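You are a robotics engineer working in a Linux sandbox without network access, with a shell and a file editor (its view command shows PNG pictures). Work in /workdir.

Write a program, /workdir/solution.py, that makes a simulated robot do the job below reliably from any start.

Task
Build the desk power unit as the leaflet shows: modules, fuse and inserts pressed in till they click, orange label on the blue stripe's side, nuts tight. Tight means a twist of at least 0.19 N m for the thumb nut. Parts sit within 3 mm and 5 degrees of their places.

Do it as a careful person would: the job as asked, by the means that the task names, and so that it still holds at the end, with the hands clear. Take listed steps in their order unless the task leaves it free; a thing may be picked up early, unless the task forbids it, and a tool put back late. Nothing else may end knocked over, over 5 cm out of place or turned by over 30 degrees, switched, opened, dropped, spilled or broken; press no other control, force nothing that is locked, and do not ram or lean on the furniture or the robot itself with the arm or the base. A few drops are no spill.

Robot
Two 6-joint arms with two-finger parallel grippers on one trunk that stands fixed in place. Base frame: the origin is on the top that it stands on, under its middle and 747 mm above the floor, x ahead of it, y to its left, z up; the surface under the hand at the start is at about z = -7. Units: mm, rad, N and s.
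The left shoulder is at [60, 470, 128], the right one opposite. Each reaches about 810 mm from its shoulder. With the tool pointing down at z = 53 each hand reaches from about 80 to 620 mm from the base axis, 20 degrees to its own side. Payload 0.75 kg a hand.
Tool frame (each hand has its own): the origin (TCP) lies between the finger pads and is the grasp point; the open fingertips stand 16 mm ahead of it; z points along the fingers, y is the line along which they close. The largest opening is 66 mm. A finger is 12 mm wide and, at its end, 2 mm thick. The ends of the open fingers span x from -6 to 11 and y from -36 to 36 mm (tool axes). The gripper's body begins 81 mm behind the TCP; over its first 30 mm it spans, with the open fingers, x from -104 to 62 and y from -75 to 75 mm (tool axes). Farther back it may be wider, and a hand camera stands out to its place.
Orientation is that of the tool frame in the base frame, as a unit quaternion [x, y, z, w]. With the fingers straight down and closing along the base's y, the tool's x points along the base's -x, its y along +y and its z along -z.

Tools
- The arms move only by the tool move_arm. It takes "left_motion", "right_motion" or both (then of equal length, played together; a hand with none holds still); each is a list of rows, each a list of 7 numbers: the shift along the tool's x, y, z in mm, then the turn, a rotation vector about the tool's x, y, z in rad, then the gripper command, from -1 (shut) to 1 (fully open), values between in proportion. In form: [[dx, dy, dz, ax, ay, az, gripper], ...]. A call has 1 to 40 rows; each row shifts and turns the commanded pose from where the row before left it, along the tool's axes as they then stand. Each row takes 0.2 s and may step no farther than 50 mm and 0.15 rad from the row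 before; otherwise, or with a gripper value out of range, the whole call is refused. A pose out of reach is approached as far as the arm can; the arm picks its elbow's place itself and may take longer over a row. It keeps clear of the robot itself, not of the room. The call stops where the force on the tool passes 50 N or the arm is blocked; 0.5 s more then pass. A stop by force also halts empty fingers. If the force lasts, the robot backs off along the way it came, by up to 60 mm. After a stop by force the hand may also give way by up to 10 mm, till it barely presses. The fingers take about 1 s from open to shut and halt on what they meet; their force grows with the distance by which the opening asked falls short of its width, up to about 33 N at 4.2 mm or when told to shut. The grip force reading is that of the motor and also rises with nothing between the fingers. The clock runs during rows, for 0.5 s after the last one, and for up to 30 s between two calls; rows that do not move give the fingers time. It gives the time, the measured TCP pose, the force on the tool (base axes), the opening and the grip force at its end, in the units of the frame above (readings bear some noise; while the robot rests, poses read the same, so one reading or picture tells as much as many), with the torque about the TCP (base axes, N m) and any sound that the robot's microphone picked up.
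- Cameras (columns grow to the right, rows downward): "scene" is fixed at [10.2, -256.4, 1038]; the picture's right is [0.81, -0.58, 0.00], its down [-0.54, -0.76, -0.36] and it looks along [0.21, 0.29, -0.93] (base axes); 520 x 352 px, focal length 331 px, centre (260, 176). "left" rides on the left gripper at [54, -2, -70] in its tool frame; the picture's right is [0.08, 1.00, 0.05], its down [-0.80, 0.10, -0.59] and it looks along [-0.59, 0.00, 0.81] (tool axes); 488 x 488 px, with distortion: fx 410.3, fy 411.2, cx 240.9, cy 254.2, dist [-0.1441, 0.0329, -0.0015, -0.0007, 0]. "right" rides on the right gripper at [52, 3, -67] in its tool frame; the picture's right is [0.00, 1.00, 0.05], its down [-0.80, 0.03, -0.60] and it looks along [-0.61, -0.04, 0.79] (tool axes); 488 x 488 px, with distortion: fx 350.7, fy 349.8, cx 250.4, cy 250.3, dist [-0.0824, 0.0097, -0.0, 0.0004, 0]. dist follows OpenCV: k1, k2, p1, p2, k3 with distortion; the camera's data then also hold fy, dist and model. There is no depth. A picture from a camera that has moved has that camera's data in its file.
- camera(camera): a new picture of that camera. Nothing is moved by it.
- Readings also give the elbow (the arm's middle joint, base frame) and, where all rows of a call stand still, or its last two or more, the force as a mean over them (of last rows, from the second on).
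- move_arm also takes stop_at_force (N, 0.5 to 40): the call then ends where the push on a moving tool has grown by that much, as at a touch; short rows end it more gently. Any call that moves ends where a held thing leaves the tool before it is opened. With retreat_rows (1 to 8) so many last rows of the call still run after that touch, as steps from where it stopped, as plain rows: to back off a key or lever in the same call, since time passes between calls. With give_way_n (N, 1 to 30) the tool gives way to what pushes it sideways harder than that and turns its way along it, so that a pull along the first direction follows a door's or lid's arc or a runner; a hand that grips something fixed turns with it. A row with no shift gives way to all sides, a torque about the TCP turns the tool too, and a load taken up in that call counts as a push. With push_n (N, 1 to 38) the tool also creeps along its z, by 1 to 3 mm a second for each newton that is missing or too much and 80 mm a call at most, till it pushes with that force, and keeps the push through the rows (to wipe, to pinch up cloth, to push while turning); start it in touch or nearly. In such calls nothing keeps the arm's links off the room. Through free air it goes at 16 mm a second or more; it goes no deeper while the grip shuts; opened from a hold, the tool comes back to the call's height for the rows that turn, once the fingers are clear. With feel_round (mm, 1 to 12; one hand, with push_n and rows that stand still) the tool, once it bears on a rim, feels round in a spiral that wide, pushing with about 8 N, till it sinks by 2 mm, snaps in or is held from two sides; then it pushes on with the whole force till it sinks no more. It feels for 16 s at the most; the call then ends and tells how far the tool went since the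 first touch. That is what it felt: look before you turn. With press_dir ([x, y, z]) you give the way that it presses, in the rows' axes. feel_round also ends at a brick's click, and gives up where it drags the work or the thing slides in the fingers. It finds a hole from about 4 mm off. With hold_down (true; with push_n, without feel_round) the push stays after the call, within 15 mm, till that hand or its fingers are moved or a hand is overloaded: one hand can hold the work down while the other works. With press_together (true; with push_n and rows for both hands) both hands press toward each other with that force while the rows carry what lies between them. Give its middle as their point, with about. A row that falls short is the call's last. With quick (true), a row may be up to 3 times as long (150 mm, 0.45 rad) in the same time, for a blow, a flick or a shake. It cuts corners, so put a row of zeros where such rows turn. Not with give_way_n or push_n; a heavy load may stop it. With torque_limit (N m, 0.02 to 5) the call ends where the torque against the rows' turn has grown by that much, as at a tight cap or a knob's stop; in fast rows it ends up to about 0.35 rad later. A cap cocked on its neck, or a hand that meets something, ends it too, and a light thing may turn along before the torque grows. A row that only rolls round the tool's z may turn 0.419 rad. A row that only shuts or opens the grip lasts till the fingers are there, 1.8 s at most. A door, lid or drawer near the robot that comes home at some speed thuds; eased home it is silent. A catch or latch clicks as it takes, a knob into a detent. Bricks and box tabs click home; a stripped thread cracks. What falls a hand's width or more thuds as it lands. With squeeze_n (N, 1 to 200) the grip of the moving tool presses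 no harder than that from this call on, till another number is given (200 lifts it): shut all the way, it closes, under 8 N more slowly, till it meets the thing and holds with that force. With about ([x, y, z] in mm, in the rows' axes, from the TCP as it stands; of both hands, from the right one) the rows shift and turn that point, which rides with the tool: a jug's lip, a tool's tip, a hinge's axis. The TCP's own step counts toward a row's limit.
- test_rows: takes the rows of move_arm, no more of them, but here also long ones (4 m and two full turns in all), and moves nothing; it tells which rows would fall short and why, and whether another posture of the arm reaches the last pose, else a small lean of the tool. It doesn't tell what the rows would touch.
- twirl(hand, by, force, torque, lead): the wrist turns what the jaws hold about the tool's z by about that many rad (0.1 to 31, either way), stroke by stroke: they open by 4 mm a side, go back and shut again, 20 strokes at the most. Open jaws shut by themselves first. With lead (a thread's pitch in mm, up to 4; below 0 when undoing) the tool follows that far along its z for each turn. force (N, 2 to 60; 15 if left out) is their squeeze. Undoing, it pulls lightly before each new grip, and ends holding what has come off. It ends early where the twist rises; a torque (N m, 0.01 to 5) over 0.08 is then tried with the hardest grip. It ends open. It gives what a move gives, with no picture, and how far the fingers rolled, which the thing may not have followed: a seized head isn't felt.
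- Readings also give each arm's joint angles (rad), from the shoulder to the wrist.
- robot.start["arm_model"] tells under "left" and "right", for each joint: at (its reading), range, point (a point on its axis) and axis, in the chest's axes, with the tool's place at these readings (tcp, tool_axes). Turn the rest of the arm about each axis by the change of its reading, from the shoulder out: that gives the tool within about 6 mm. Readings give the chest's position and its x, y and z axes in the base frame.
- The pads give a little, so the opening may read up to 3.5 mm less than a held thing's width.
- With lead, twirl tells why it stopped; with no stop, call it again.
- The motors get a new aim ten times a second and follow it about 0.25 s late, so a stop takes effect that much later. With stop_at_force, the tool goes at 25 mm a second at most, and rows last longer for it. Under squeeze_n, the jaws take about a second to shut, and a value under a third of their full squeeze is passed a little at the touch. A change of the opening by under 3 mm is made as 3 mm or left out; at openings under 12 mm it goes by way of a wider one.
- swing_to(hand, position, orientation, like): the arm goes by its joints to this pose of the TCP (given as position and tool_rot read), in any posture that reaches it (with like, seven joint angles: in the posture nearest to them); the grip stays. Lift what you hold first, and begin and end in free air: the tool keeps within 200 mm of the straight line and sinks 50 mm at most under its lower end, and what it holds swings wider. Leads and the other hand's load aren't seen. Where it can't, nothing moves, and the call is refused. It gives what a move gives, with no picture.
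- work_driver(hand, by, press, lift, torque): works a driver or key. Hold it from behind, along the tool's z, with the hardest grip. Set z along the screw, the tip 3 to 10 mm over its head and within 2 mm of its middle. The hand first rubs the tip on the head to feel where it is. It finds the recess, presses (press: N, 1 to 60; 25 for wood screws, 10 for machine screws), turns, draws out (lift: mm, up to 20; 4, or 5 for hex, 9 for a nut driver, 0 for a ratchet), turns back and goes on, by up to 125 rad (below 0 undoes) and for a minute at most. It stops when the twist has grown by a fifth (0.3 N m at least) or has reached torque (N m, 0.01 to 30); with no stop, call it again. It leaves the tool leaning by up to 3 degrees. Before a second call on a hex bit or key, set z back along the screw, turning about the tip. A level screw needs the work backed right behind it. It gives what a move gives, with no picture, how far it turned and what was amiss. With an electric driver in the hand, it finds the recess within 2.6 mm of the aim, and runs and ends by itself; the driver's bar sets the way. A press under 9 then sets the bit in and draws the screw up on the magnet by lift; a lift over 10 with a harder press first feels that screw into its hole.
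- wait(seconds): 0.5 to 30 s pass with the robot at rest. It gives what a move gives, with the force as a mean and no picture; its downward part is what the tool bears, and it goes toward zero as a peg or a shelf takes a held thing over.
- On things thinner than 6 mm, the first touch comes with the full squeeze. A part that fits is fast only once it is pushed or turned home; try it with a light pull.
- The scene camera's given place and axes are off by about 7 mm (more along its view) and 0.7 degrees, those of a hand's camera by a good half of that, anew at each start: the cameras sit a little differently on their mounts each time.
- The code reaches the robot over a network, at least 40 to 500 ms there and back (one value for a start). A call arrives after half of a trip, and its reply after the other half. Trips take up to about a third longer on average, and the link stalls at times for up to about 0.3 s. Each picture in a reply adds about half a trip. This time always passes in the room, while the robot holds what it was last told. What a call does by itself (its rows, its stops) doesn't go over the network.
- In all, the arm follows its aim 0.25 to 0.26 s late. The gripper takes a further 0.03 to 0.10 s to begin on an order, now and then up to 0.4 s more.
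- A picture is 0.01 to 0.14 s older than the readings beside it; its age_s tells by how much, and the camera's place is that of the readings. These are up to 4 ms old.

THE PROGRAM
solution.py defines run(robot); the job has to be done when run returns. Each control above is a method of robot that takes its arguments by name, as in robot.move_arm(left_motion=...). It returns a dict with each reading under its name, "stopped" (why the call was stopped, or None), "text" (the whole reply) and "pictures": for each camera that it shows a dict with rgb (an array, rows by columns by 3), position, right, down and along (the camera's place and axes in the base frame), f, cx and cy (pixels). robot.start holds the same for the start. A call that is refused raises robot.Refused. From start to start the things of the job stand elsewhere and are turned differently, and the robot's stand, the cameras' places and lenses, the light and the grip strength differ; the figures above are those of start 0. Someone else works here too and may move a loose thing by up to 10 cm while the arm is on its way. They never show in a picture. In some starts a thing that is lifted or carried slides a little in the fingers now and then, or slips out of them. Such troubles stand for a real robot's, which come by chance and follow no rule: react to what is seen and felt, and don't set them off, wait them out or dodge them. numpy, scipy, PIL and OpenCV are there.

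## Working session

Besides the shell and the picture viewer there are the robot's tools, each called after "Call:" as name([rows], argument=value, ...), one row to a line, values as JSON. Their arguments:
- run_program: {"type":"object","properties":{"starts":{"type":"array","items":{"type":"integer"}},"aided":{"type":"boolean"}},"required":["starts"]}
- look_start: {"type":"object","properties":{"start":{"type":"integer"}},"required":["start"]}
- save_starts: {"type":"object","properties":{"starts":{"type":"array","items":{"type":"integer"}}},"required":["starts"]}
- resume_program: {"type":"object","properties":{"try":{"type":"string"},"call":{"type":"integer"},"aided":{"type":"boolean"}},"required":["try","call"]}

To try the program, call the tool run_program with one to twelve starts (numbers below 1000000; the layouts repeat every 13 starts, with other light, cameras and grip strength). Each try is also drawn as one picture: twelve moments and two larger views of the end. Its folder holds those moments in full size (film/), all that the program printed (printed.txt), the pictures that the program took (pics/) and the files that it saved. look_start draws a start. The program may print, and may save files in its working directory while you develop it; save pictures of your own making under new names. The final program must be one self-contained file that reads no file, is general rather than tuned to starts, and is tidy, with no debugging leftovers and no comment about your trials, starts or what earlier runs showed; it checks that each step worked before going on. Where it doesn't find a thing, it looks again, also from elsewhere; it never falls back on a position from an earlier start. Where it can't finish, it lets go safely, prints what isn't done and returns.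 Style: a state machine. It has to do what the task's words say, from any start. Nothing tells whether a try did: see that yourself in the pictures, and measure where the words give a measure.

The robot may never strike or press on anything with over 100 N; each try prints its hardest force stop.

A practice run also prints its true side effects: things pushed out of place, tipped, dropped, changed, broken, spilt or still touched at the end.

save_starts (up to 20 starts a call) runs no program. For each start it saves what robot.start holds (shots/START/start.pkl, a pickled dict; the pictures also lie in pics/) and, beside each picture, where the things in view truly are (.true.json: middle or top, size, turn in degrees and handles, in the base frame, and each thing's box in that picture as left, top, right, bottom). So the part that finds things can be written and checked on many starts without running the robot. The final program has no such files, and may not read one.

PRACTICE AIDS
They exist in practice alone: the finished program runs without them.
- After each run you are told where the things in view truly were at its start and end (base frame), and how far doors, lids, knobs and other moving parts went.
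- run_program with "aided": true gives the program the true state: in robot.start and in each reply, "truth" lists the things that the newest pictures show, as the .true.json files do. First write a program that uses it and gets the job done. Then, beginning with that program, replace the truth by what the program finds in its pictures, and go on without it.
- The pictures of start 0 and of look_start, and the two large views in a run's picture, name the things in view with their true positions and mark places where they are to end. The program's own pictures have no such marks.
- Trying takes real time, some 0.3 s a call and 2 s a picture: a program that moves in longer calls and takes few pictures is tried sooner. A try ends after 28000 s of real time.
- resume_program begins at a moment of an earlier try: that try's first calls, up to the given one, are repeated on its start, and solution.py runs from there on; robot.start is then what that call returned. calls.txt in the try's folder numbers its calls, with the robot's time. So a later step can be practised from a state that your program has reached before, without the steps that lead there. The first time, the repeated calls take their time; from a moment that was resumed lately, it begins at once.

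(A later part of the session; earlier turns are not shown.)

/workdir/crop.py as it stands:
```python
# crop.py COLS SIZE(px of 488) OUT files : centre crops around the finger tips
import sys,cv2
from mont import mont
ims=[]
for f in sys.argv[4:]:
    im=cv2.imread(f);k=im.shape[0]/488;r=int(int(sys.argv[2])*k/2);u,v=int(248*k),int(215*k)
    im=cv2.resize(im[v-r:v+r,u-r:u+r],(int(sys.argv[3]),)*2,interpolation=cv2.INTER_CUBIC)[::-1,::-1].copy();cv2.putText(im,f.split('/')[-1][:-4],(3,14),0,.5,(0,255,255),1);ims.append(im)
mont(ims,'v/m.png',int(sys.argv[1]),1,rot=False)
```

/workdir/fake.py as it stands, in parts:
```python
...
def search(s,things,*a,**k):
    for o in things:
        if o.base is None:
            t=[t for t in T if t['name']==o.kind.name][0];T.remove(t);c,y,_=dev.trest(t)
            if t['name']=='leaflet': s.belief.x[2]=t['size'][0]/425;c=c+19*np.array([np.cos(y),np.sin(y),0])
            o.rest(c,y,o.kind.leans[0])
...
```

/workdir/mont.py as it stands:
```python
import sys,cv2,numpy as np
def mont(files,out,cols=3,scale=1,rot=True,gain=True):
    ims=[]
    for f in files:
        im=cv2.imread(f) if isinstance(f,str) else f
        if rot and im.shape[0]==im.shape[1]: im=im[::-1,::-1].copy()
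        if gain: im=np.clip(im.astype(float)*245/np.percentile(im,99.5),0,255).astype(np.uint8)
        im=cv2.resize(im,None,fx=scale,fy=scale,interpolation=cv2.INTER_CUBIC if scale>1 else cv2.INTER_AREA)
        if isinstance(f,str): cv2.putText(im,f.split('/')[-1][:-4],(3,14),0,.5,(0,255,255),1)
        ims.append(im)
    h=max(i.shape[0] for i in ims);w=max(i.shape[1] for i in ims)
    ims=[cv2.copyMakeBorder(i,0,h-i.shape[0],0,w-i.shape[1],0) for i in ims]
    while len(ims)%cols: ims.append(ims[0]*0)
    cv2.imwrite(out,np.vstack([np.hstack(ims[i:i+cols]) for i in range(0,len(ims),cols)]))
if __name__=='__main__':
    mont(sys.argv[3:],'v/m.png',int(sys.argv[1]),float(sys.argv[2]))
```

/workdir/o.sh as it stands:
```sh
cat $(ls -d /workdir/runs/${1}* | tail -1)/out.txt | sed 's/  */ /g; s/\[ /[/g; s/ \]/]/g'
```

Call:
run_program(starts=[26,27,28,38], aided=true)

```text
start 26: the program ran to its end; ended at 1074 s after 590 calls; force stops 0; side effects: none; picture: runs/025_start26/film.png
truly, at the start (base frame, mm): socket trough middle [366.0, -21.0, 25.0], turned -91.0 degrees; cover frame middle [276.0, -41.0, -1.0], turned -90.0 degrees; switch module middle [433.0, 171.0, 16.0], turned -51.0 degrees; fuse module middle [340.0, 400.0, 15.0], turned 49.0 degrees; socket module middle [239.0, 330.0, 15.0], turned 171.0 degrees; socket module middle [141.0, -7.0, 15.0], turned 27.0 degrees; data module middle [155.0, 222.0, 15.0], turned -85.0 degrees; charger module middle [95.0, -87.0, 15.0], turned -168.0 degrees; fuse carrier middle [444.0, -108.0, 1.0], turned 110.0 degrees; network insert middle [250.0, -279.0, 2.0], turned 4.0 degrees; network insert middle [454.0, -342.0, 2.0], turned -122.0 degrees; thumb nut middle [532.0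, 267.0, 0.0], turned -74.0 degrees; thumb nut middle [73.0, -252.0, 0.0], turned -60.0 degrees; parts holder middle [412.0, -261.0, 1.0], turned -124.0 degrees; leaflet middle [616.0, 27.0, 121.0], turned -90.0 degrees; two-way radio middle [599.0, 486.0, 79.0], turned -41.0 degrees
truly, at the end (base frame, mm): socket trough middle [373.0, -20.0, 25.0], turned -92.0 degrees; cover frame middle [276.0, -41.0, -1.0], turned -90.0 degrees; switch module middle [377.0, 89.0, 26.0], turned -92.0 degrees; fuse module middle [375.0, 44.0, 24.0], turned 88.0 degrees; socket module middle [372.0, -47.0, 24.0], turned -92.0 degrees; socket module middle [374.0, -1.0, 24.0], turned -92.0 degrees; data module middle [370.0, -92.0, 24.0], turned -92.0 degrees; charger module middle [369.0, -137.0, 24.0], turned 88.0 degrees; fuse carrier middle [376.0, 43.0, 54.0], turned -66.0 degrees; network insert middle [374.0, -81.0, 43.0], turned -92.0 degrees; network insert middle [373.0, -102.0, 43.0], turned -92.0 degrees; thumb nut middle [532.0, 267.0, 0.0], turned -74.0 degrees; thumb nut middle [73.0, -252.0, 0.0], turned -60.0 degrees; parts holder middle [412.0, -261.0, 1.0], turned -124.0 degrees; two-way radio middle [599.0, 486.0, 79.0], turned -41.0 degrees
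Setback: the fuse carrier does not show in its seat.
Setback: the fuse carrier is nowhere to be seen.
Setback: the fuse carrier is nowhere to be seen.
Not done: the fuse carrier is not built in.
Not done: the cover frame is not built in.
Not done: the thumb nut is not built in.
Not done: the thumb nut is not built in.

start 27: the program ran to its end; ended at 377 s after 176 calls; force stops 2, the hardest at 50 N; side effects: none; picture: runs/025_start27/film.png
truly, at the start (base frame, mm): socket trough middle [427.0, 7.0, 28.0], turned -99.0 degrees; cover frame middle [216.0, 0.0, 1.0], turned -119.0 degrees; switch module middle [465.0, -270.0, 19.0], turned 165.0 degrees; fuse module middle [441.0, 230.0, 17.0], turned -78.0 degrees; socket module middle [267.0, -435.0, 17.0], turned -131.0 degrees; socket module middle [300.0, 440.0, 17.0], turned -33.0 degrees; data module middle [343.0, 343.0, 17.0], turned 153.0 degrees; charger module middle [323.0, 272.0, 17.0], turned -155.0 degrees; fuse carrier middle [76.0, 247.0, 4.0], turned 6.0 degrees; network insert middle [177.0, -227.0, 4.0], turned -117.0 degrees; network insert middle [188.0, -350.0, 4.0], turned -103.0 degrees; thumb nut middle [148.0, -331.0, 2.0], turned -19.0 degrees; thumb nut middle [585.0, -292.0, 2.0], turned -132.0 degrees; parts holder middle [387.0, -292.0, 3.0], turned -88.0 degrees; leaflet middle [596.0, -23.0, 118.0], turned -97.0 degrees
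truly, at the end (base frame, mm): socket trough middle [427.0, 6.0, 28.0], turned -99.0 degrees; cover frame middle [216.0, 0.0, 1.0], turned -119.0 degrees; switch module middle [437.0, 73.0, 29.0], turned -99.0 degrees; fuse module middle [441.0, 230.0, 17.0], turned -78.0 degrees; socket module middle [267.0, -435.0, 17.0], turned -131.0 degrees; socket module middle [300.0, 440.0, 17.0], turned -33.0 degrees; data module middle [343.0, 343.0, 17.0], turned 153.0 degrees; charger module middle [323.0, 272.0, 17.0], turned -155.0 degrees; network insert middle [177.0, -227.0, 4.0], turned -117.0 degrees; network insert middle [188.0, -350.0, 4.0], turned -103.0 degrees; thumb nut middle [148.0, -331.0, 2.0], turned -19.0 degrees; thumb nut middle [585.0, -292.0, 2.0], turned -132.0 degrees; parts holder middle [387.0, -292.0, 3.0], turned -88.0 degrees
Setback: the switch module does not go home.
Setback: the switch module does not go home.
Setback: the switch module does not go home.
Setback: the switch module does not go home.
Setback: the switch module does not go home.
Setback: the switch module does not go home.
Setback: the switch module does not go home.
Setback: the switch module does not go home.
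Setback: the switch module does not go home.
Not done: the switch module is not built in.
Not done: the fuse module is not built in.
Not done: the socket module is not built in.
Not done: the socket module is not built in.
Not done: the data module is not built in.
Not done: the charger module is not built in.
Not done: the network insert is not built in.
Not done: the network insert is not built in.
Not done: the fuse carrier is not built in.
Not done: the cover frame is not built in.
Not done: the thumb nut is not built in.
Not done: the thumb nut is not built in.

start 28: the program ran to its end; ended at 1723 s after 900 calls; force stops 0; side effects: none; picture: runs/025_start28/film.png
truly, at the start (base frame, mm): socket trough middle [371.0, -12.0, 32.0], turned -98.0 degrees; cover frame middle [266.0, -129.0, 4.0], turned -96.0 degrees; fuse module middle [342.0, -514.0, 20.0], turned 67.0 degrees; socket module middle [310.0, 258.0, 20.0], turned -93.0 degrees; socket module middle [464.0, 58.0, 20.0], turned 133.0 degrees; data module middle [121.0, 108.0, 20.0], turned 161.0 degrees; charger module middle [579.0, -255.0, 20.0], turned -129.0 degrees; fuse carrier middle [474.0, -67.0, 7.0], turned -62.0 degrees; network insert middle [189.0, 22.0, 7.0], turned 0.0 degrees; network insert middle [163.0, -212.0, 7.0], turned -138.0 degrees; thumb nut middle [245.0, 387.0, 5.0], turned 100.0 degrees; thumb nut middle [505.0, -197.0, 5.0], turned 169.0 degrees; parts holder middle [366.0, -372.0, 6.0], turned -146.0 degrees; leaflet middle [632.0, 33.0, 125.0], turned -96.0 degrees
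truly, at the end (base frame, mm): socket trough middle [365.0, -11.0, 32.0], turned -94.0 degrees; cover frame middle [365.0, -17.0, 46.0], turned -94.0 degrees; switch module middle [374.0, 105.0, 33.0], turned -94.0 degrees; fuse module middle [370.0, 56.0, 31.0], turned -94.0 degrees; socket module middle [363.0, -40.0, 31.0], turned 86.0 degrees; socket module middle [367.0, 8.0, 31.0], turned 86.0 degrees; data module middle [359.0, -89.0, 31.0], turned -94.0 degrees; charger module middle [356.0, -137.0, 31.0], turned 86.0 degrees; fuse carrier middle [370.0, 56.0, 50.0], turned -145.0 degrees; network insert middle [363.0, -78.0, 51.0], turned -94.0 degrees; network insert middle [362.0, -100.0, 51.0], turned -93.0 degrees; thumb nut middle [377.0, 148.0, 61.0], turned -135.0 degrees; thumb nut middle [505.0, -197.0, 5.0], turned 169.0 degrees; parts holder middle [366.0, -372.0, 6.0], turned -146.0 degrees
Setback: the right hand did not get where it was sent.
Setback: the thumb nut does not go into its seat.
Setback: the thumb nut does not show on its stud.
Setback: the thumb nut does not show on its stud.
Setback: the thumb nut does not show on its stud.
Setback: the thumb nut does not go home.
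Setback: the thumb nut does not go home.
Setback: the thumb nut does not go home.
Setback: the thumb nut does not go home.
Setback: the thumb nut does not go home.
Not done: the thumb nut is not built in.
Not done: the thumb nut is not built in.

start 38: the program ran to its end; ended at 1384 s after 724 calls; force stops 0; side effects: none; picture: runs/025_start38/film.png
truly, at the start (base frame, mm): socket trough middle [331.0, 52.0, 24.0], turned -90.0 degrees; cover frame middle [240.0, 53.0, -3.0], turned -88.0 degrees; switch module middle [302.0, -254.0, 15.0], turned 162.0 degrees; fuse module middle [487.0, 444.0, 13.0], turned -162.0 degrees; socket module middle [134.0, -93.0, 13.0], turned -133.0 degrees; socket module middle [470.0, 353.0, 13.0], turned 80.0 degrees; data module middle [290.0, 359.0, 13.0], turned -62.0 degrees; charger module middle [354.0, 488.0, 13.0], turned -119.0 degrees; fuse carrier middle [471.0, -330.0, -1.0], turned -98.0 degrees; network insert middle [417.0, 17.0, -1.0], turned -30.0 degrees; network insert middle [465.0, -378.0, -1.0], turned 105.0 degrees; thumb nut middle [141.0, 119.0, -2.0], turned -35.0 degrees; thumb nut middle [324.0, -391.0, -2.0], turned 119.0 degrees; leaflet middle [563.0, -41.0, 128.0], turned -85.0 degrees; parts holder middle [398.0, -295.0, -1.0], turned -106.0 degrees; two-way radio middle [625.0, 522.0, 8.0], turned -28.0 degrees
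truly, at the end (base frame, mm): socket trough middle [333.0, 55.0, 24.0], turned -89.0 degrees; cover frame middle [333.0, 51.0, 38.0], turned -89.0 degrees; switch module middle [332.0, 170.0, 25.0], turned -90.0 degrees; fuse module middle [332.0, 122.0, 23.0], turned 90.0 degrees; socket module middle [333.0, 75.0, 23.0], turned 91.0 degrees; socket module middle [333.0, 27.0, 23.0], turned 91.0 degrees; data module middle [334.0, -21.0, 23.0], turned -89.0 degrees; charger module middle [334.0, -68.0, 23.0], turned 91.0 degrees; fuse carrier middle [332.0, 122.0, 42.0], turned -155.0 degrees; network insert middle [337.0, -9.0, 43.0], turned -90.0 degrees; network insert middle [337.0, -32.0, 43.0], turned -89.0 degrees; thumb nut middle [331.0, 212.0, 57.0], turned 54.0 degrees; thumb nut middle [324.0, -391.0, -2.0], turned 119.0 degrees; parts holder middle [398.0, -295.0, -1.0], turned -106.0 degrees; two-way radio middle [625.0, 522.0, 8.0], turned -28.0 degrees
Setback: the thumb nut does not show on its stud.
Setback: the thumb nut does not show on its stud.
Setback: the thumb nut does not show on its stud.
Setback: the thumb nut does not go home.
Setback: the thumb nut does not go home.
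Setback: the thumb nut does not go home.
Setback: the thumb nut does not go home.
Setback: the thumb nut does not go home.
Setback: the thumb nut does not go home.
Not done: the thumb nut is not built in.
Not done: the thumb nut is not built in.
```

```bash
cd /workdir; sh o.sh 025_start27 | head -90
```

```text
== survey switch module call 0 t0 cpu0
 id | cover frame | 1.31@217,10 y62 l0 | 0.75 | 0.72@-57,-405 y78 l0 
 id | socket trough | 0.99@422,-35 y-98 l0 {0: 45.8, 180: 41.0} | 0.75 | 0.57@-7,-150 y75 l0 
 id | leaflet | 0.75 | 0.72@652,-135 y48 l30 | 0.58@392,575 y-90 l30 
 id | leaflet | 1.43@575,-18 y172 l30 | 0.97@609,-4 y174 l30 | 0.75
 id | parts holder | 1.48@387,-294 y0 l0 | 1.09@403,-280 y4 l90 | 0.99@405,-312 y-175 l90 
 id | switch module | 1.42@459,-267 y-16 l0 {0: 18.6, 180: 18.7} | 0.75
 id | data module | 1.45@344,339 y147 l0 | 0.75
 id | charger module | 1.40@325,269 y24 l0 | 1.10@335,291 y24 l0 | 0.75
 id | socket module | 1.39@268,-435 y49 l0 | 1.37@304,437 y147 l0 | 0.75
 id | socket module | 1.37@304,437 y147 l0 | 0.75
 id | fuse module | 1.23@441,226 y8 l0 {0: 12.4, 90: 13.1} | 0.75
 id | network insert | 1.28@188,-353 y-93 l85 {0: 10.4, 90: 8.6, 180: 10.0, 270: 8.6} | 1.16@180,-227 y-109 l85 | 1.09@189,-326 y-101 l85 
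 id | network insert | 1.16@180,-227 y-109 l85 {0: 7.0, 90: 5.7, 180: 6.7, 270: 5.6} | 0.98@180,-227 y70 l85 | 0.91@189,-201 y62 l85 
 id | fuse carrier | 0.91@86,245 y-172 l91 | 0.86@86,245 y7 l91 | 0.75
 id | thumb nut | 1.24@580,-290 y15 l0 | 1.15@152,-330 y15 l0 | 0.75
 id | thumb nut | 1.15@152,-330 y15 l0 | 0.75
== choose switch module call 43 t71 cpu78
== plan switch module call 43 t71 cpu78
 leg right pitch 30 cost 4.9 [454.9 -266.6 42.7] sq 0 
== inspect switch module call 43 t71 cpu79
 id | switch module | 1.43@459,-267 y-16 l0 {0: 26.0, 180: 26.8} | 1.42@461,-267 y-15 l0 | 0.75
 #46 switch mo q0.85 c0.98 x1.4 n118 
== pick switch module call 46 t108 cpu80
 #48 switch mo q0.96 c1.00 x0.7 n136 {0: 35.5, 180: 36.8} 
gap 46.0 46.03275244860179 [-2.2 1.4 1. -0. -0. 0.]
 #55 switch mo q0.94 c1.00 x0.7 n145 
== bring switch module call 55 t124 cpu80
 #59 socket tr q0.69 c1.00 x1.2 n195 
== enter switch module call 60 t139 cpu80
 #61 switch mo q0.95 c0.94 x0.3 n145 
 #61 socket tr q0.65 c1.00 x1.0 n198 
 #63 switch mo q0.95 c0.94 x0.2 n145 
 #63 socket tr q0.68 c0.97 x0.9 n190 
 #68 switch mo q0.95 c0.94 x0.1 n145 
 #68 socket tr q0.65 c1.00 x0.7 n201 
 down h18.7 [-0.1 0. 19.6 -0.1 -0.8 -0.2] 
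 #75 switch mo q0.94 c0.91 x0.1 n145 
 #75 socket tr q0.63 c0.87 x1.2 n207 
 in h2.0 [0.1 0.1 2. -0.1 -0.4 0.1] 
== check switch module call 77 t170 cpu82
 #80 socket tr q0.72 c1.00 x2.6 n306 
 #80 switch mo q0.86 c1.00 x0.9 n129 
 check h-0.7 [0.2 0.1 -0.8 -0.2 -0.4 -0.1] 
== press switch module call 80 t178 cpu82
 #83 socket tr q0.71 c1.00 x0.6 n305 
 push [6. -6.1 15.9] False None
 push [-1.2 1.5 21.7] False None
 push [2.4 -3.2 34.2] False None
 push [7.8 -7.2 41.2] False None
== check switch module call 95 t210 cpu82
 #98 socket tr q0.70 c1.00 x0.8 n310 
 #98 switch mo q0.86 c1.00 x0.7 n129 
 check h-0.7 [-0. -0.2 -0.7 0.1 -0.5 -0.] 
== press switch module call 98 t213 cpu82
 #101 socket tr q0.71 c1.00 x0.3 n300 
 push [7.2 -8.6 17.1] False None
 push [5.7 -6. 22.8] False None
 push [2.5 -2.6 28.6] False None
 push [5.5 -6. 37.9] False None
 ! 110 stopped in row 7 (left hand): the force on the tool passed its limit at 50 N (the readings are from after the stop); the commanded pose is now the measured one 
 push [6.4 -7. 4.] False stopped in row 7 (left hand): the force on the tool passed its limit at 50 N (the readings are from after the stop); the commanded pose is now the measured one
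== check switch module call 111 t241 cpu83
 #114 socket tr q0.71 c1.00 x0.5 n308 
 #114 switch mo q0.89 c1.00 x0.6 n129 
 check h-0.6 [-0. -0.2 -0.7 0.2 -0.3 -0.] 
== press switch module call 114 t244 cpu83
 #117 socket tr q0.71 c1.00 x0.4 n299 
 push [-1.2 2.1 11.7] False None
 push [-4.5 5.2 18.2] False None
 push [2. -1.4 29.7] False None
 push [-0.2 0.8 33.9] False None
 ! 126 stopped in row 5 (left hand): the force on the tool passed its limit at 50 N (the readings are from after the stop); the commanded pose is now the measured one 
 push [5.7 -6.2 3.4] False stopped in row 5 (left hand): the force on the tool passed its limit at 50 N (the readings are from after the stop); the commanded pose is now the measured one
== check switch module call 127 t271 cpu83
 #130 socket tr q0.71 c1.00 x0.6 n310 
 #130 switch mo q0.89 c1.00 x0.7 n129 
 check h-0.6 [-0. -0.2 -0.6 0.2 -0.4 -0.1] 
TROUBLE the switch module does not go home
== recover switch module call 130 t273 cpu83
 id | socket trough | 0.96@422,-35 y-98 l0 {0: 50.3, 180: 45.2} | 0.75 | 0.00@-27,-240 y-104 l0 
 #134 socket tr q0.57 c0.74 x0.7 n119 
== check switch module call 134 t281 cpu84
 #136 socket tr q0.71 c0.99 x1.2 n317 
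 #136 switch mo q0.84 c1.00 x0.8 n133 
 check h-0.6 [0. -0.2 -0.6 0.2 -0.5 0.] 
TROUBLE the switch module does not go home
== recover switch module call 136 t286 cpu84
 id | socket trough | 0.96@422,-35 y-98 l0 {0: 54.9, 180: 49.3} | 0.75 | 0.00@-27,-240 y-104 l0 
 #140 socket tr q0.57 c0.75 x1.0 n119 
```

```bash
cd /workdir && sh o.sh 025_start26 | head -150
```

```text
== survey switch module call 0 t0 cpu0
 id | cover frame | 1.17@285,-45 y88 l0 | 0.75
 id | socket trough | 1.24@375,-30 y-91 l0 {0: 61.4, 180: 52.2} | 1.03@370,-70 y-91 l0 | 0.97@375,15 y88 l0 
 id | leaflet | 1.45@605,20 y-178 l30 | 0.76@55,530 y91 l30 | 0.75
 id | parts holder | 1.37@407,-263 y145 l0 | 1.20@417,-242 y145 l0 | 0.86@389,-275 y145 l90 
 id | switch module | 1.26@429,171 y-51 l0 {0: 17.3, 180: 16.4} | 0.75
 id | data module | 1.37@152,221 y-85 l0 | 0.75
 id | charger module | 1.17@92,-89 y17 l0 | 0.75
 id | socket module | 1.34@234,329 y171 l0 | 1.34@138,-10 y25 l0 | 0.75
 id | socket module | 1.34@138,-10 y25 l0 | 0.75
 id | fuse module | 1.15@333,395 y137 l0 {0: 9.6, 90: 10.1} | 0.75
 id | network insert | 1.23@244,-282 y0 l85 {0: 9.1, 90: 7.0, 180: 8.7, 270: 7.0} | 1.13@450,-346 y-120 l85 | 0.93@244,-282 y90 l85 
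 id | network insert | 1.13@450,-346 y-120 l85 {0: 8.4, 90: 6.0, 180: 7.7, 270: 6.0} | 1.11@245,-273 y0 l85 | 0.89@245,-273 y180 l85 
 id | fuse carrier | 0.99@440,-109 y109 l91 | 0.88@440,-109 y-70 l91 | 0.75
 id | thumb nut | 1.11@528,265 y0 l0 | 1.05@60,-256 y0 l0 | 0.75
 id | thumb nut | 1.05@60,-256 y0 l0 | 0.75 | 0.00@147,266 y0 l0 
== choose switch module call 43 t64 cpu26
== plan switch module call 43 t64 cpu26
 leg left pitch 0 cost 2.9 [429.1 167. 38.7] sq 0 
== inspect switch module call 43 t64 cpu26
 id | switch module | 1.21@429,171 y-51 l0 {0: 23.8, 180: 22.5} | 1.20@426,167 y-50 l0 | 0.75
 #46 switch mo q0.76 c0.75 x0.8 n113 
== pick switch module call 46 t94 cpu27
 #48 switch mo q0.77 c0.61 x0.4 n179 {0: 31.7, 180: 29.7} 
gap 43.2 43.90435180788503 [1. -0.2 4.5 -0. -0. 0.]
 #55 switch mo q0.69 c0.76 x0.4 n192 
== bring switch module call 55 t109 cpu27
 #59 socket tr q0.82 c1.00 x0.6 n248 
== enter switch module call 60 t116 cpu27
 #61 switch mo q0.67 c0.72 x1.0 n192 
 #61 socket tr q0.83 c1.00 x0.5 n245 
 #63 switch mo q0.69 c0.79 x0.8 n192 
 #63 socket tr q0.82 c0.97 x0.6 n244 
 #66 switch mo q0.69 c0.76 x0.2 n192 
 #66 socket tr q0.84 c0.98 x0.4 n242 
 down h23.8 [0.5 0.2 23.7 0.1 -0.5 0.1] 
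 #69 switch mo q0.70 c0.82 x0.5 n165 
 #69 socket tr q0.80 c0.99 x1.2 n227 
 in h3.4 [0.5 0.2 3.3 0.5 -0.2 -0.1] 
 #71 switch mo q0.70 c0.86 x0.5 n165 
 #71 socket tr q0.81 c1.00 x0.3 n228 
 in h2.2 [0.6 0.1 2.2 0.1 0.3 0.1] 
== check switch module call 73 t133 cpu28
 #75 socket tr q0.81 c1.00 x2.1 n316 
 #75 switch mo q0.85 c0.64 x0.5 n127 
 check h0.7 [0.1 -0.1 0.7 -0.1 -0.2 0.2] 
== press switch module call 75 t134 cpu28
 #78 socket tr q0.84 c1.00 x0.5 n285 
 push [2. -2. 16.2] False None
 push [-0.9 1.8 21.] False None
 ! 83 snap 
 push [7. -7.8 34.3] True None
 push [2.2 -1.9 33.6] True None
== check switch module call 86 t156 cpu29
 #89 socket tr q0.83 c1.00 x0.8 n314 
 #89 switch mo q0.85 c0.56 x0.7 n127 
 check h-0.4 [0. -0.1 -0.4 -0.1 -0.4 0.3] ['left']
== choose fuse module call 89 t158 cpu29
== plan fuse module call 89 t158 cpu29
 leg left pitch -0 cost 2.0 [335.4 401. 38.9] sq 0 
== inspect fuse module call 89 t158 cpu29
 id | fuse module | 1.17@333,395 y137 l0 {0: 14.1, 90: 15.0} | 1.14@331,399 y46 l0 | 0.75
 #92 fuse modu q0.61 c1.00 x0.6 n92 
== pick fuse module call 92 t164 cpu29
 #94 fuse modu q0.65 c1.00 x0.6 n148 {0: 20.4, 90: 21.6} 
gap 43.7 43.90032796732777 [0.3 -0.4 0.2 -0. 0. 0.]
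 #98 fuse modu q0.58 c0.97 x0.4 n153 
== bring fuse module call 98 t173 cpu30
 #102 socket tr q0.77 c0.50 x1.2 n118 
== enter fuse module call 103 t182 cpu30
 #104 fuse modu q0.56 c1.00 x1.1 n154 
 #104 socket tr q0.70 c0.76 x0.9 n162 
 #106 fuse modu q0.54 c0.99 x0.6 n153 
 #106 socket tr q0.70 c0.72 x0.8 n158 
 #111 fuse modu q0.57 c0.99 x0.4 n153 
 #111 socket tr q0.72 c0.75 x0.4 n154 
 down h21.9 [-0.6 -0.1 21.8 0.1 0.8 -0.1] 
 #118 fuse modu q0.54 c0.97 x0.6 n128 
 #118 socket tr q0.70 c0.70 x0.8 n238 
 in h3.2 [-0.2 -0.2 3.2 -0.2 0.1 0.3] 
 #120 fuse modu q0.65 c0.96 x0.5 n101 
 #120 socket tr q0.70 c0.72 x0.6 n242 
 in h0.8 [-0.2 -0.1 0.8 0.2 0.1 0.1] 
== check fuse module call 122 t210 cpu31
 #124 socket tr q0.74 c0.78 x0.5 n241 
 #124 fuse modu q0.78 c1.00 x1.0 n117 
 check h1.3 [0.3 -0.1 1.3 -0.2 -0.3 0.2] 
== press fuse module call 124 t211 cpu32
 #127 socket tr q0.74 c0.79 x0.5 n212 
 push [-2.6 3.9 14.8] False None
 ! 132 snap 
 push [-3.3 5.7 20.8] True None
 push [4.9 -6.9 29.9] True None
== check fuse module call 135 t233 cpu32
 #138 socket tr q0.77 c0.74 x0.5 n226 
 #138 fuse modu q0.79 c0.99 x0.7 n96 
 check h0.3 [0.1 -0.1 0.3 -0.2 -0.4 0.1] ['left']
== choose socket module call 138 t235 cpu32
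== plan socket module call 138 t235 cpu32
 leg right pitch 0 cost 2.0 [139.4 -6.6 38.6] sq 0 
== inspect socket module call 138 t235 cpu32
 id | socket module | 1.44@138,-10 y25 l0 | 1.42@138,-7 y27 l0 | 0.98@136,-5 y-153 l84 
 #142 socket mo q0.85 c1.00 x0.7 n126 
== pick socket module call 142 t245 cpu33
 #144 socket mo q0.80 c0.82 x0.6 n178 
gap 43.2 43.89655935926606 [0. 0.1 1. -0. 0. 0.]
 #148 socket mo q0.71 c0.58 x0.6 n189 
== bring socket module call 148 t254 cpu34
 #150 socket tr q0.75 c1.00 x1.1 n219 
== enter socket module call 151 t261 cpu34
 #152 socket mo q0.71 c0.73 x0.7 n190 
 #152 socket tr q0.77 c1.00 x0.9 n258 
 #154 socket mo q0.74 c0.72 x0.5 n189 
 #154 socket tr q0.80 c1.00 x0.6 n269 
 #158 socket mo q0.74 c0.72 x0.2 n173 
 #158 socket tr q0.80 c1.00 x0.3 n268 
 down h27.9 [-0.4 0.4 27.7 0.2 -0.2 0.3] 
 ! 160 stopped in row 2 (right hand): it sank and bears again, or is held from two sides; the commanded pose is now the measured one 
 #161 socket mo q0.72 c0.74 x0.4 n142 
 #161 socket tr q0.79 c1.00 x1.2 n314 
 felt h11.9 [0.1 0. 11.9 1.4 -0.5 -0.] 
 #163 socket mo q0.73 c0.76 x0.5 n137 
 #163 socket tr q0.76 c1.00 x0.5 n344 
 in h1.5 [-0.1 -0.1 1.5 0.2 0.2 -0.] 
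== check socket module call 165 t282 cpu35
 #167 socket tr q0.77 c1.00 x0.6 n323 
 #167 socket mo q0.89 c1.00 x0.5 n139 
 check h1.1 [0.1 -0.1 1.1 -0.3 -0.1 0.2] 
== press socket module call 167 t284 cpu35
 #170 socket tr q0.78 c1.00 x0.6 n283 
 push [-2.9 -3.2 14.2] False None
 push [-2.4 -2.4 20.2] False None
 ! 177 snap 
 push [2.5 4.8 30.6] True None
 push [4.7 7.5 36.3] True None
== check socket module call 180 t310 cpu35
 #183 socket tr q0.78 c1.00 x0.5 n319 
 #183 socket mo q0.90 c1.00 x0.4 n139 
 check h0.0 [0. -0.1 0. -0.2 -0. 0.1] ['right']
== choose socket module call 183 t313 cpu36
== plan socket module call 183 t313 cpu36
 leg left pitch 15 cost 2.7 [238.6 328.9 36.8] sq 0 
== inspect socket module call 183 t313 cpu36
 id | socket module | 1.39@234,329 y171 l0 | 1.35@232,329 y174 l0 | 0.87@231,327 y176 l84 
 #187 socket mo q0.82 c1.00 x0.6 n124 
== pick socket module call 187 t320 cpu36
 #189 socket mo q0.86 c0.99 x0.7 n182 
gap 43.2 43.87831330233224 [0.6 -0.3 1.2 0. -0. 0.]
 #193 socket mo q0.66 c0.66 x0.8 n206 
== bring socket module call 193 t329 cpu37
```

```bash
cd /workdir && cat > s.py <<'E'
# s.py RUNPREFIX : one line per step
import sys,glob,re
for d in sorted(glob.glob('/workdir/runs/%s*'%sys.argv[1])):
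    print('#####',d.split('/')[-1]);cur='';qs=[]
    def flush():
        global cur,qs
        if cur: print(cur,'q%.2f'%min(qs) if qs else '')
        cur='';qs=[]
    for l in open(d+'/out.txt'):
        w=l.split()
        if not w: continue
        if w[0]=='==':
            if w[1] in('choose','finish'): flush();cur='%s@%s %s'%(w[2][:4]+w[3][:1],w[-3],w[-2])
            elif w[1] in('hunt','relay','tighten','press','survey'): cur+=' '+w[1][:3].upper()
        elif w[0]=='leg': cur+=' %s%s/%s'%(w[1][0],w[3],w[5])
        elif w[0][0]=='#':
            m=re.search(r' q([\d.]+)',l)
            if 'BAD' in l: cur+=' BAD'+w[0]+w[1][:3]
            elif m: qs.append(float(m[1]))
        elif w[0] in('down','felt','in','check'): cur+=' %s%.0f'%(w[0][0],float(w[1][1:]))
        elif w[0]=='!': cur+=' snap' if w[2]=='snap' else '' if 'it sank' in l or 'torque' in l else ' [%s]'%re.sub(r'stopped in row|\(.*?\)|; the comm.*',"",l.strip())[2:70]
        elif w[0]=='TROUBLE': cur+='\n    !!'+l[8:].strip()
        elif w[0] in('END','Traceback') or 'Error' in w[0]: flush();print(l.strip()[:200])
    flush()
E
python s.py 025_start26; python s.py 025_start28;python s.py 025_start38
```

```text
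##### 025_start26
 SUR 
switm@43 t64 l0/2.9 d24 i3 i2 c1 PRE snap c-0 q0.67
fusem@89 t158 l-0/2.0 d22 i3 i1 c1 PRE snap c0 q0.54
sockm@138 t235 r0/2.0 d28 f12 i2 c1 PRE snap c0 q0.71
sockm@183 t313 l15/2.7 d25 i7 i1 c1 PRE snap c-0 q0.64
datam@230 t392 l15/5.7 REL r0/2.0 d28 f1 c1 PRE snap c0 q0.69
charm@294 t511 r15/2.9 d28 f1 c1 PRE snap c-1 q0.81
netwi@342 t592 r5/10.9 REL r-40/7.8 d20 f2 c2 PRE snap c0 q0.68
netwi@404 t703 r-40/8.0 d16 f2 c1 PRE snap c0 q0.67
fusec@452 t785 r-45/11.9 r-31/7.6 d13 i7 i7 BAD#492fus BAD#494fus
    !!the fuse carrier does not show in its seat HUN BAD#501fus BAD#509fus BAD#522fus BAD#542fus
    !!the fuse carrier is nowhere to be seen HUN BAD#555fus BAD#568fus BAD#588fus
    !!the fuse carrier is nowhere to be seen q0.42
fusec@588 t1069 
END left 4 cpu 86
##### 025_start28
 SUR 
switm@44 t66 l-0/2.0 d28 f-1 c-0 q0.67
fusem@78 t158 r15/2.8 d24 i6 i4 c1 PRE snap c0 q0.62
sockm@122 t236 l-15/4.4 d30 f14 i2 c1 PRE snap c-0 q0.63
sockm@173 t320 l15/2.7 d24 i8 i1 c1 PRE snap c-0 q0.66
datam@222 t403 r15/3.1 [225   ['right hand out of reach, approached as far as the arm can: r]
    !!the right hand did not get where it was sent r-15/4.7 d28 f0 c0 q0.63
charm@263 t483 r0/2.2 d28 f1 c2 PRE snap c-0 q0.71
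netwi@315 t574 l-5/11.0 REL r-40/7.9 d18 f6 i2 c1 PRE snap c0 q0.55
netwi@380 t701 r-40/9.7 d16 f3 c1 PRE snap c-0 q0.66
fusec@431 t807 r13/12.3 REL r-46/8.6 d18 f2 c1 PRE snap c-2 q0.48
covef@503 t951 r-0/6.3 d26 f0 c1 q0.69
thumn@544 t1032 l15/2.7 d8 i8 i8 d14 f8 i8 i8 d10 i7 i7 d12 f8 i8 i8 d11 f8 i8 i8
    !!the thumb nut does not go into its seat l15/2.7 d13 f7 i7 i7 d9 i7 i7 d13 f7 i7 i8 d13 f7 i7 i7 d12 f7 i7 i7 c7 TIG BAD#819thu
    !!the thumb nut does not show on its stud c2 TIG BAD#840thu
    !!the thumb nut does not show on its stud c2 TIG BAD#860thu
    !!the thumb nut does not show on its stud c2
    !!the thumb nut does not go home c2
    !!the thumb nut does not go home c2
    !!the thumb nut does not go home c2
    !!the thumb nut does not go home c2
    !!the thumb nut does not go home q0.43
thumn@897 t1717 
END left 2 cpu 143
##### 025_start38
 SUR 
switm@43 t69 r-0/5.0 REL l0/2.0 d25 i2 c1 PRE snap c-0 q0.71
fusem@110 t215 l0/2.0 d24 i1 c1 PRE snap c-0 q0.56
sockm@160 t298 l0/2.0 BAD#165soc l0/2.0 r15/2.7 d28 f1 c1 PRE snap c0 q0.71
sockm@216 t406 l-0/2.0 d27 f1 c1 PRE snap c0 q0.67
datam@263 t496 l0/2.1 d24 i1 c1 PRE snap c-0 q0.73
charm@308 t575 l15/2.7 d28 f1 c2 PRE snap c0 q0.72
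netwi@354 t666 l-4/13.8 REL r-40/7.9 d18 f1 c1 PRE snap c-0 q0.64
netwi@424 t816 r-40/7.8 d13 i4 c1 PRE snap c-0 q0.68
fusec@476 t910 r4/11.8 REL r-46/8.6 d13 i10 i6 c4 PRE snap c-3 q0.51
covef@535 t1029 l-0/4.3 d22 i1 c1 q0.75
thumn@579 t1097 l-0/2.0 d7 i6 i6 c6 TIG BAD#644thu
    !!the thumb nut does not show on its stud c5 TIG BAD#665thu
    !!the thumb nut does not show on its stud c5 TIG BAD#685thu
    !!the thumb nut does not show on its stud c5
    !!the thumb nut does not go home c5
    !!the thumb nut does not go home c5
    !!the thumb nut does not go home c5
    !!the thumb nut does not go home c5
    !!the thumb nut does not go home c5
    !!the thumb nut does not go home q0.50
thumn@721 t1378 
END left 2 cpu 105
```

```bash
cd /workdir; sh o.sh 025_start38 | sed -n '/choose thumb/,/TROUBLE/p'; cd runs/025_start38; ls f05[89]* f06[0-4]*; cd ../..; python crop.py 5 260 380 $(ls runs/025_start38/f05[89]* runs/025_start38/f06[0-4]* | head -20)
```

```text
== choose thumb nut call 579 t1097 cpu86
== plan thumb nut call 579 t1097 cpu86
 leg left pitch -0 cost 2.0 [144.3 118.5 11.6] sq 4 
== inspect thumb nut call 579 t1097 cpu86
 id | thumb nut | 1.07@142,118 y0 l0 | 1.05@144,122 y10 l0 | 0.75
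 #582 thumb nut q0.56 c1.00 x0.6 n42 
== pick thumb nut call 582 t1102 cpu87
 #584 thumb nut q0.74 c0.99 x0.7 n44 
gap 25.6 25.811151161300035 [0.7 0.3 1.5 -0. 0. 0.]
 #590 thumb nut q0.50 c0.70 x0.7 n45 
== bring thumb nut call 590 t1114 cpu87
 #592 socket tr q0.66 c1.00 x1.6 n436 
== enter thumb nut call 593 t1120 cpu88
 #594 thumb nut q0.75 c0.90 x0.4 n45 
 #594 socket tr q0.65 c1.00 x0.8 n407 
 #596 thumb nut q0.70 c0.91 x0.1 n45 
 #596 socket tr q0.68 c1.00 x2.2 n390 
 #601 thumb nut q0.70 c0.89 x0.1 n45 
 #601 socket tr q0.71 c1.00 x1.2 n384 
 down h7.2 [1.8 0.5 7.5 0.2 -0.4 0.3] 
 #605 thumb nut q0.65 c0.96 x0.9 n45 
 #605 socket tr q0.70 c1.00 x0.6 n351 
 in h6.3 [1.4 -0. 6.6 0. 0. -0.4] 
 #607 thumb nut q0.66 c0.98 x0.6 n45 
 #607 socket tr q0.71 c1.00 x0.4 n357 
 in h6.3 [1.4 0. 6.6 0.2 0.2 0.4] 
== check thumb nut call 609 t1144 cpu89
 #612 socket tr q0.70 c0.98 x1.4 n692 
 #612 thumb nut q0.75 c0.89 x2.1 n45 
 check h6.3 [0.6 0.1 6.6 -0.1 0.8 0.] 
== tighten thumb nut call 612 t1148 cpu90
 #616 socket tr q0.71 c0.89 x1.5 n883 
 #618 socket tr q0.69 c0.86 x0.9 n865 
 #624 socket tr q0.69 c0.97 x0.6 n323 
 #624 thumb nut q0.79 c0.43 x1.4 n42 
 #626 socket tr q0.71 c0.92 x1.8 n381 
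 #626 thumb nut q0.83 c0.43 x1.7 n47 
 #628 socket tr q0.70 c1.00 x1.7 n321 
 #628 thumb nut q0.85 c0.43 x0.7 n58 
 gripped 26.0 h7.6 [0.4 0.1 7.9 -0.2 0.4 0.1] 
 #636 socket tr q0.66 c0.96 x2.7 n372 
 #636 thumb nut q0.86 c0.36 x1.4 n55 
 gripped 25.8 h6.9 [0.5 0. 7.2 -0.5 0.1 -0.2] 
 #644 socket tr q0.70 c0.99 x2.7 n368 
 #644 thumb nut q0.83 c0.33 x1.0 n59 BAD
TROUBLE the thumb nut does not show on its stud
f0582.jpg
f0584.jpg
f0590.jpg
f0592.jpg
f0594.jpg
f0596.jpg
f0601.jpg
f0605.jpg
f0607.jpg
f0612.jpg
f0616.jpg
f0618.jpg
f0624.jpg
f0626.jpg
f0628.jpg
f0636.jpg
f0644.jpg
```

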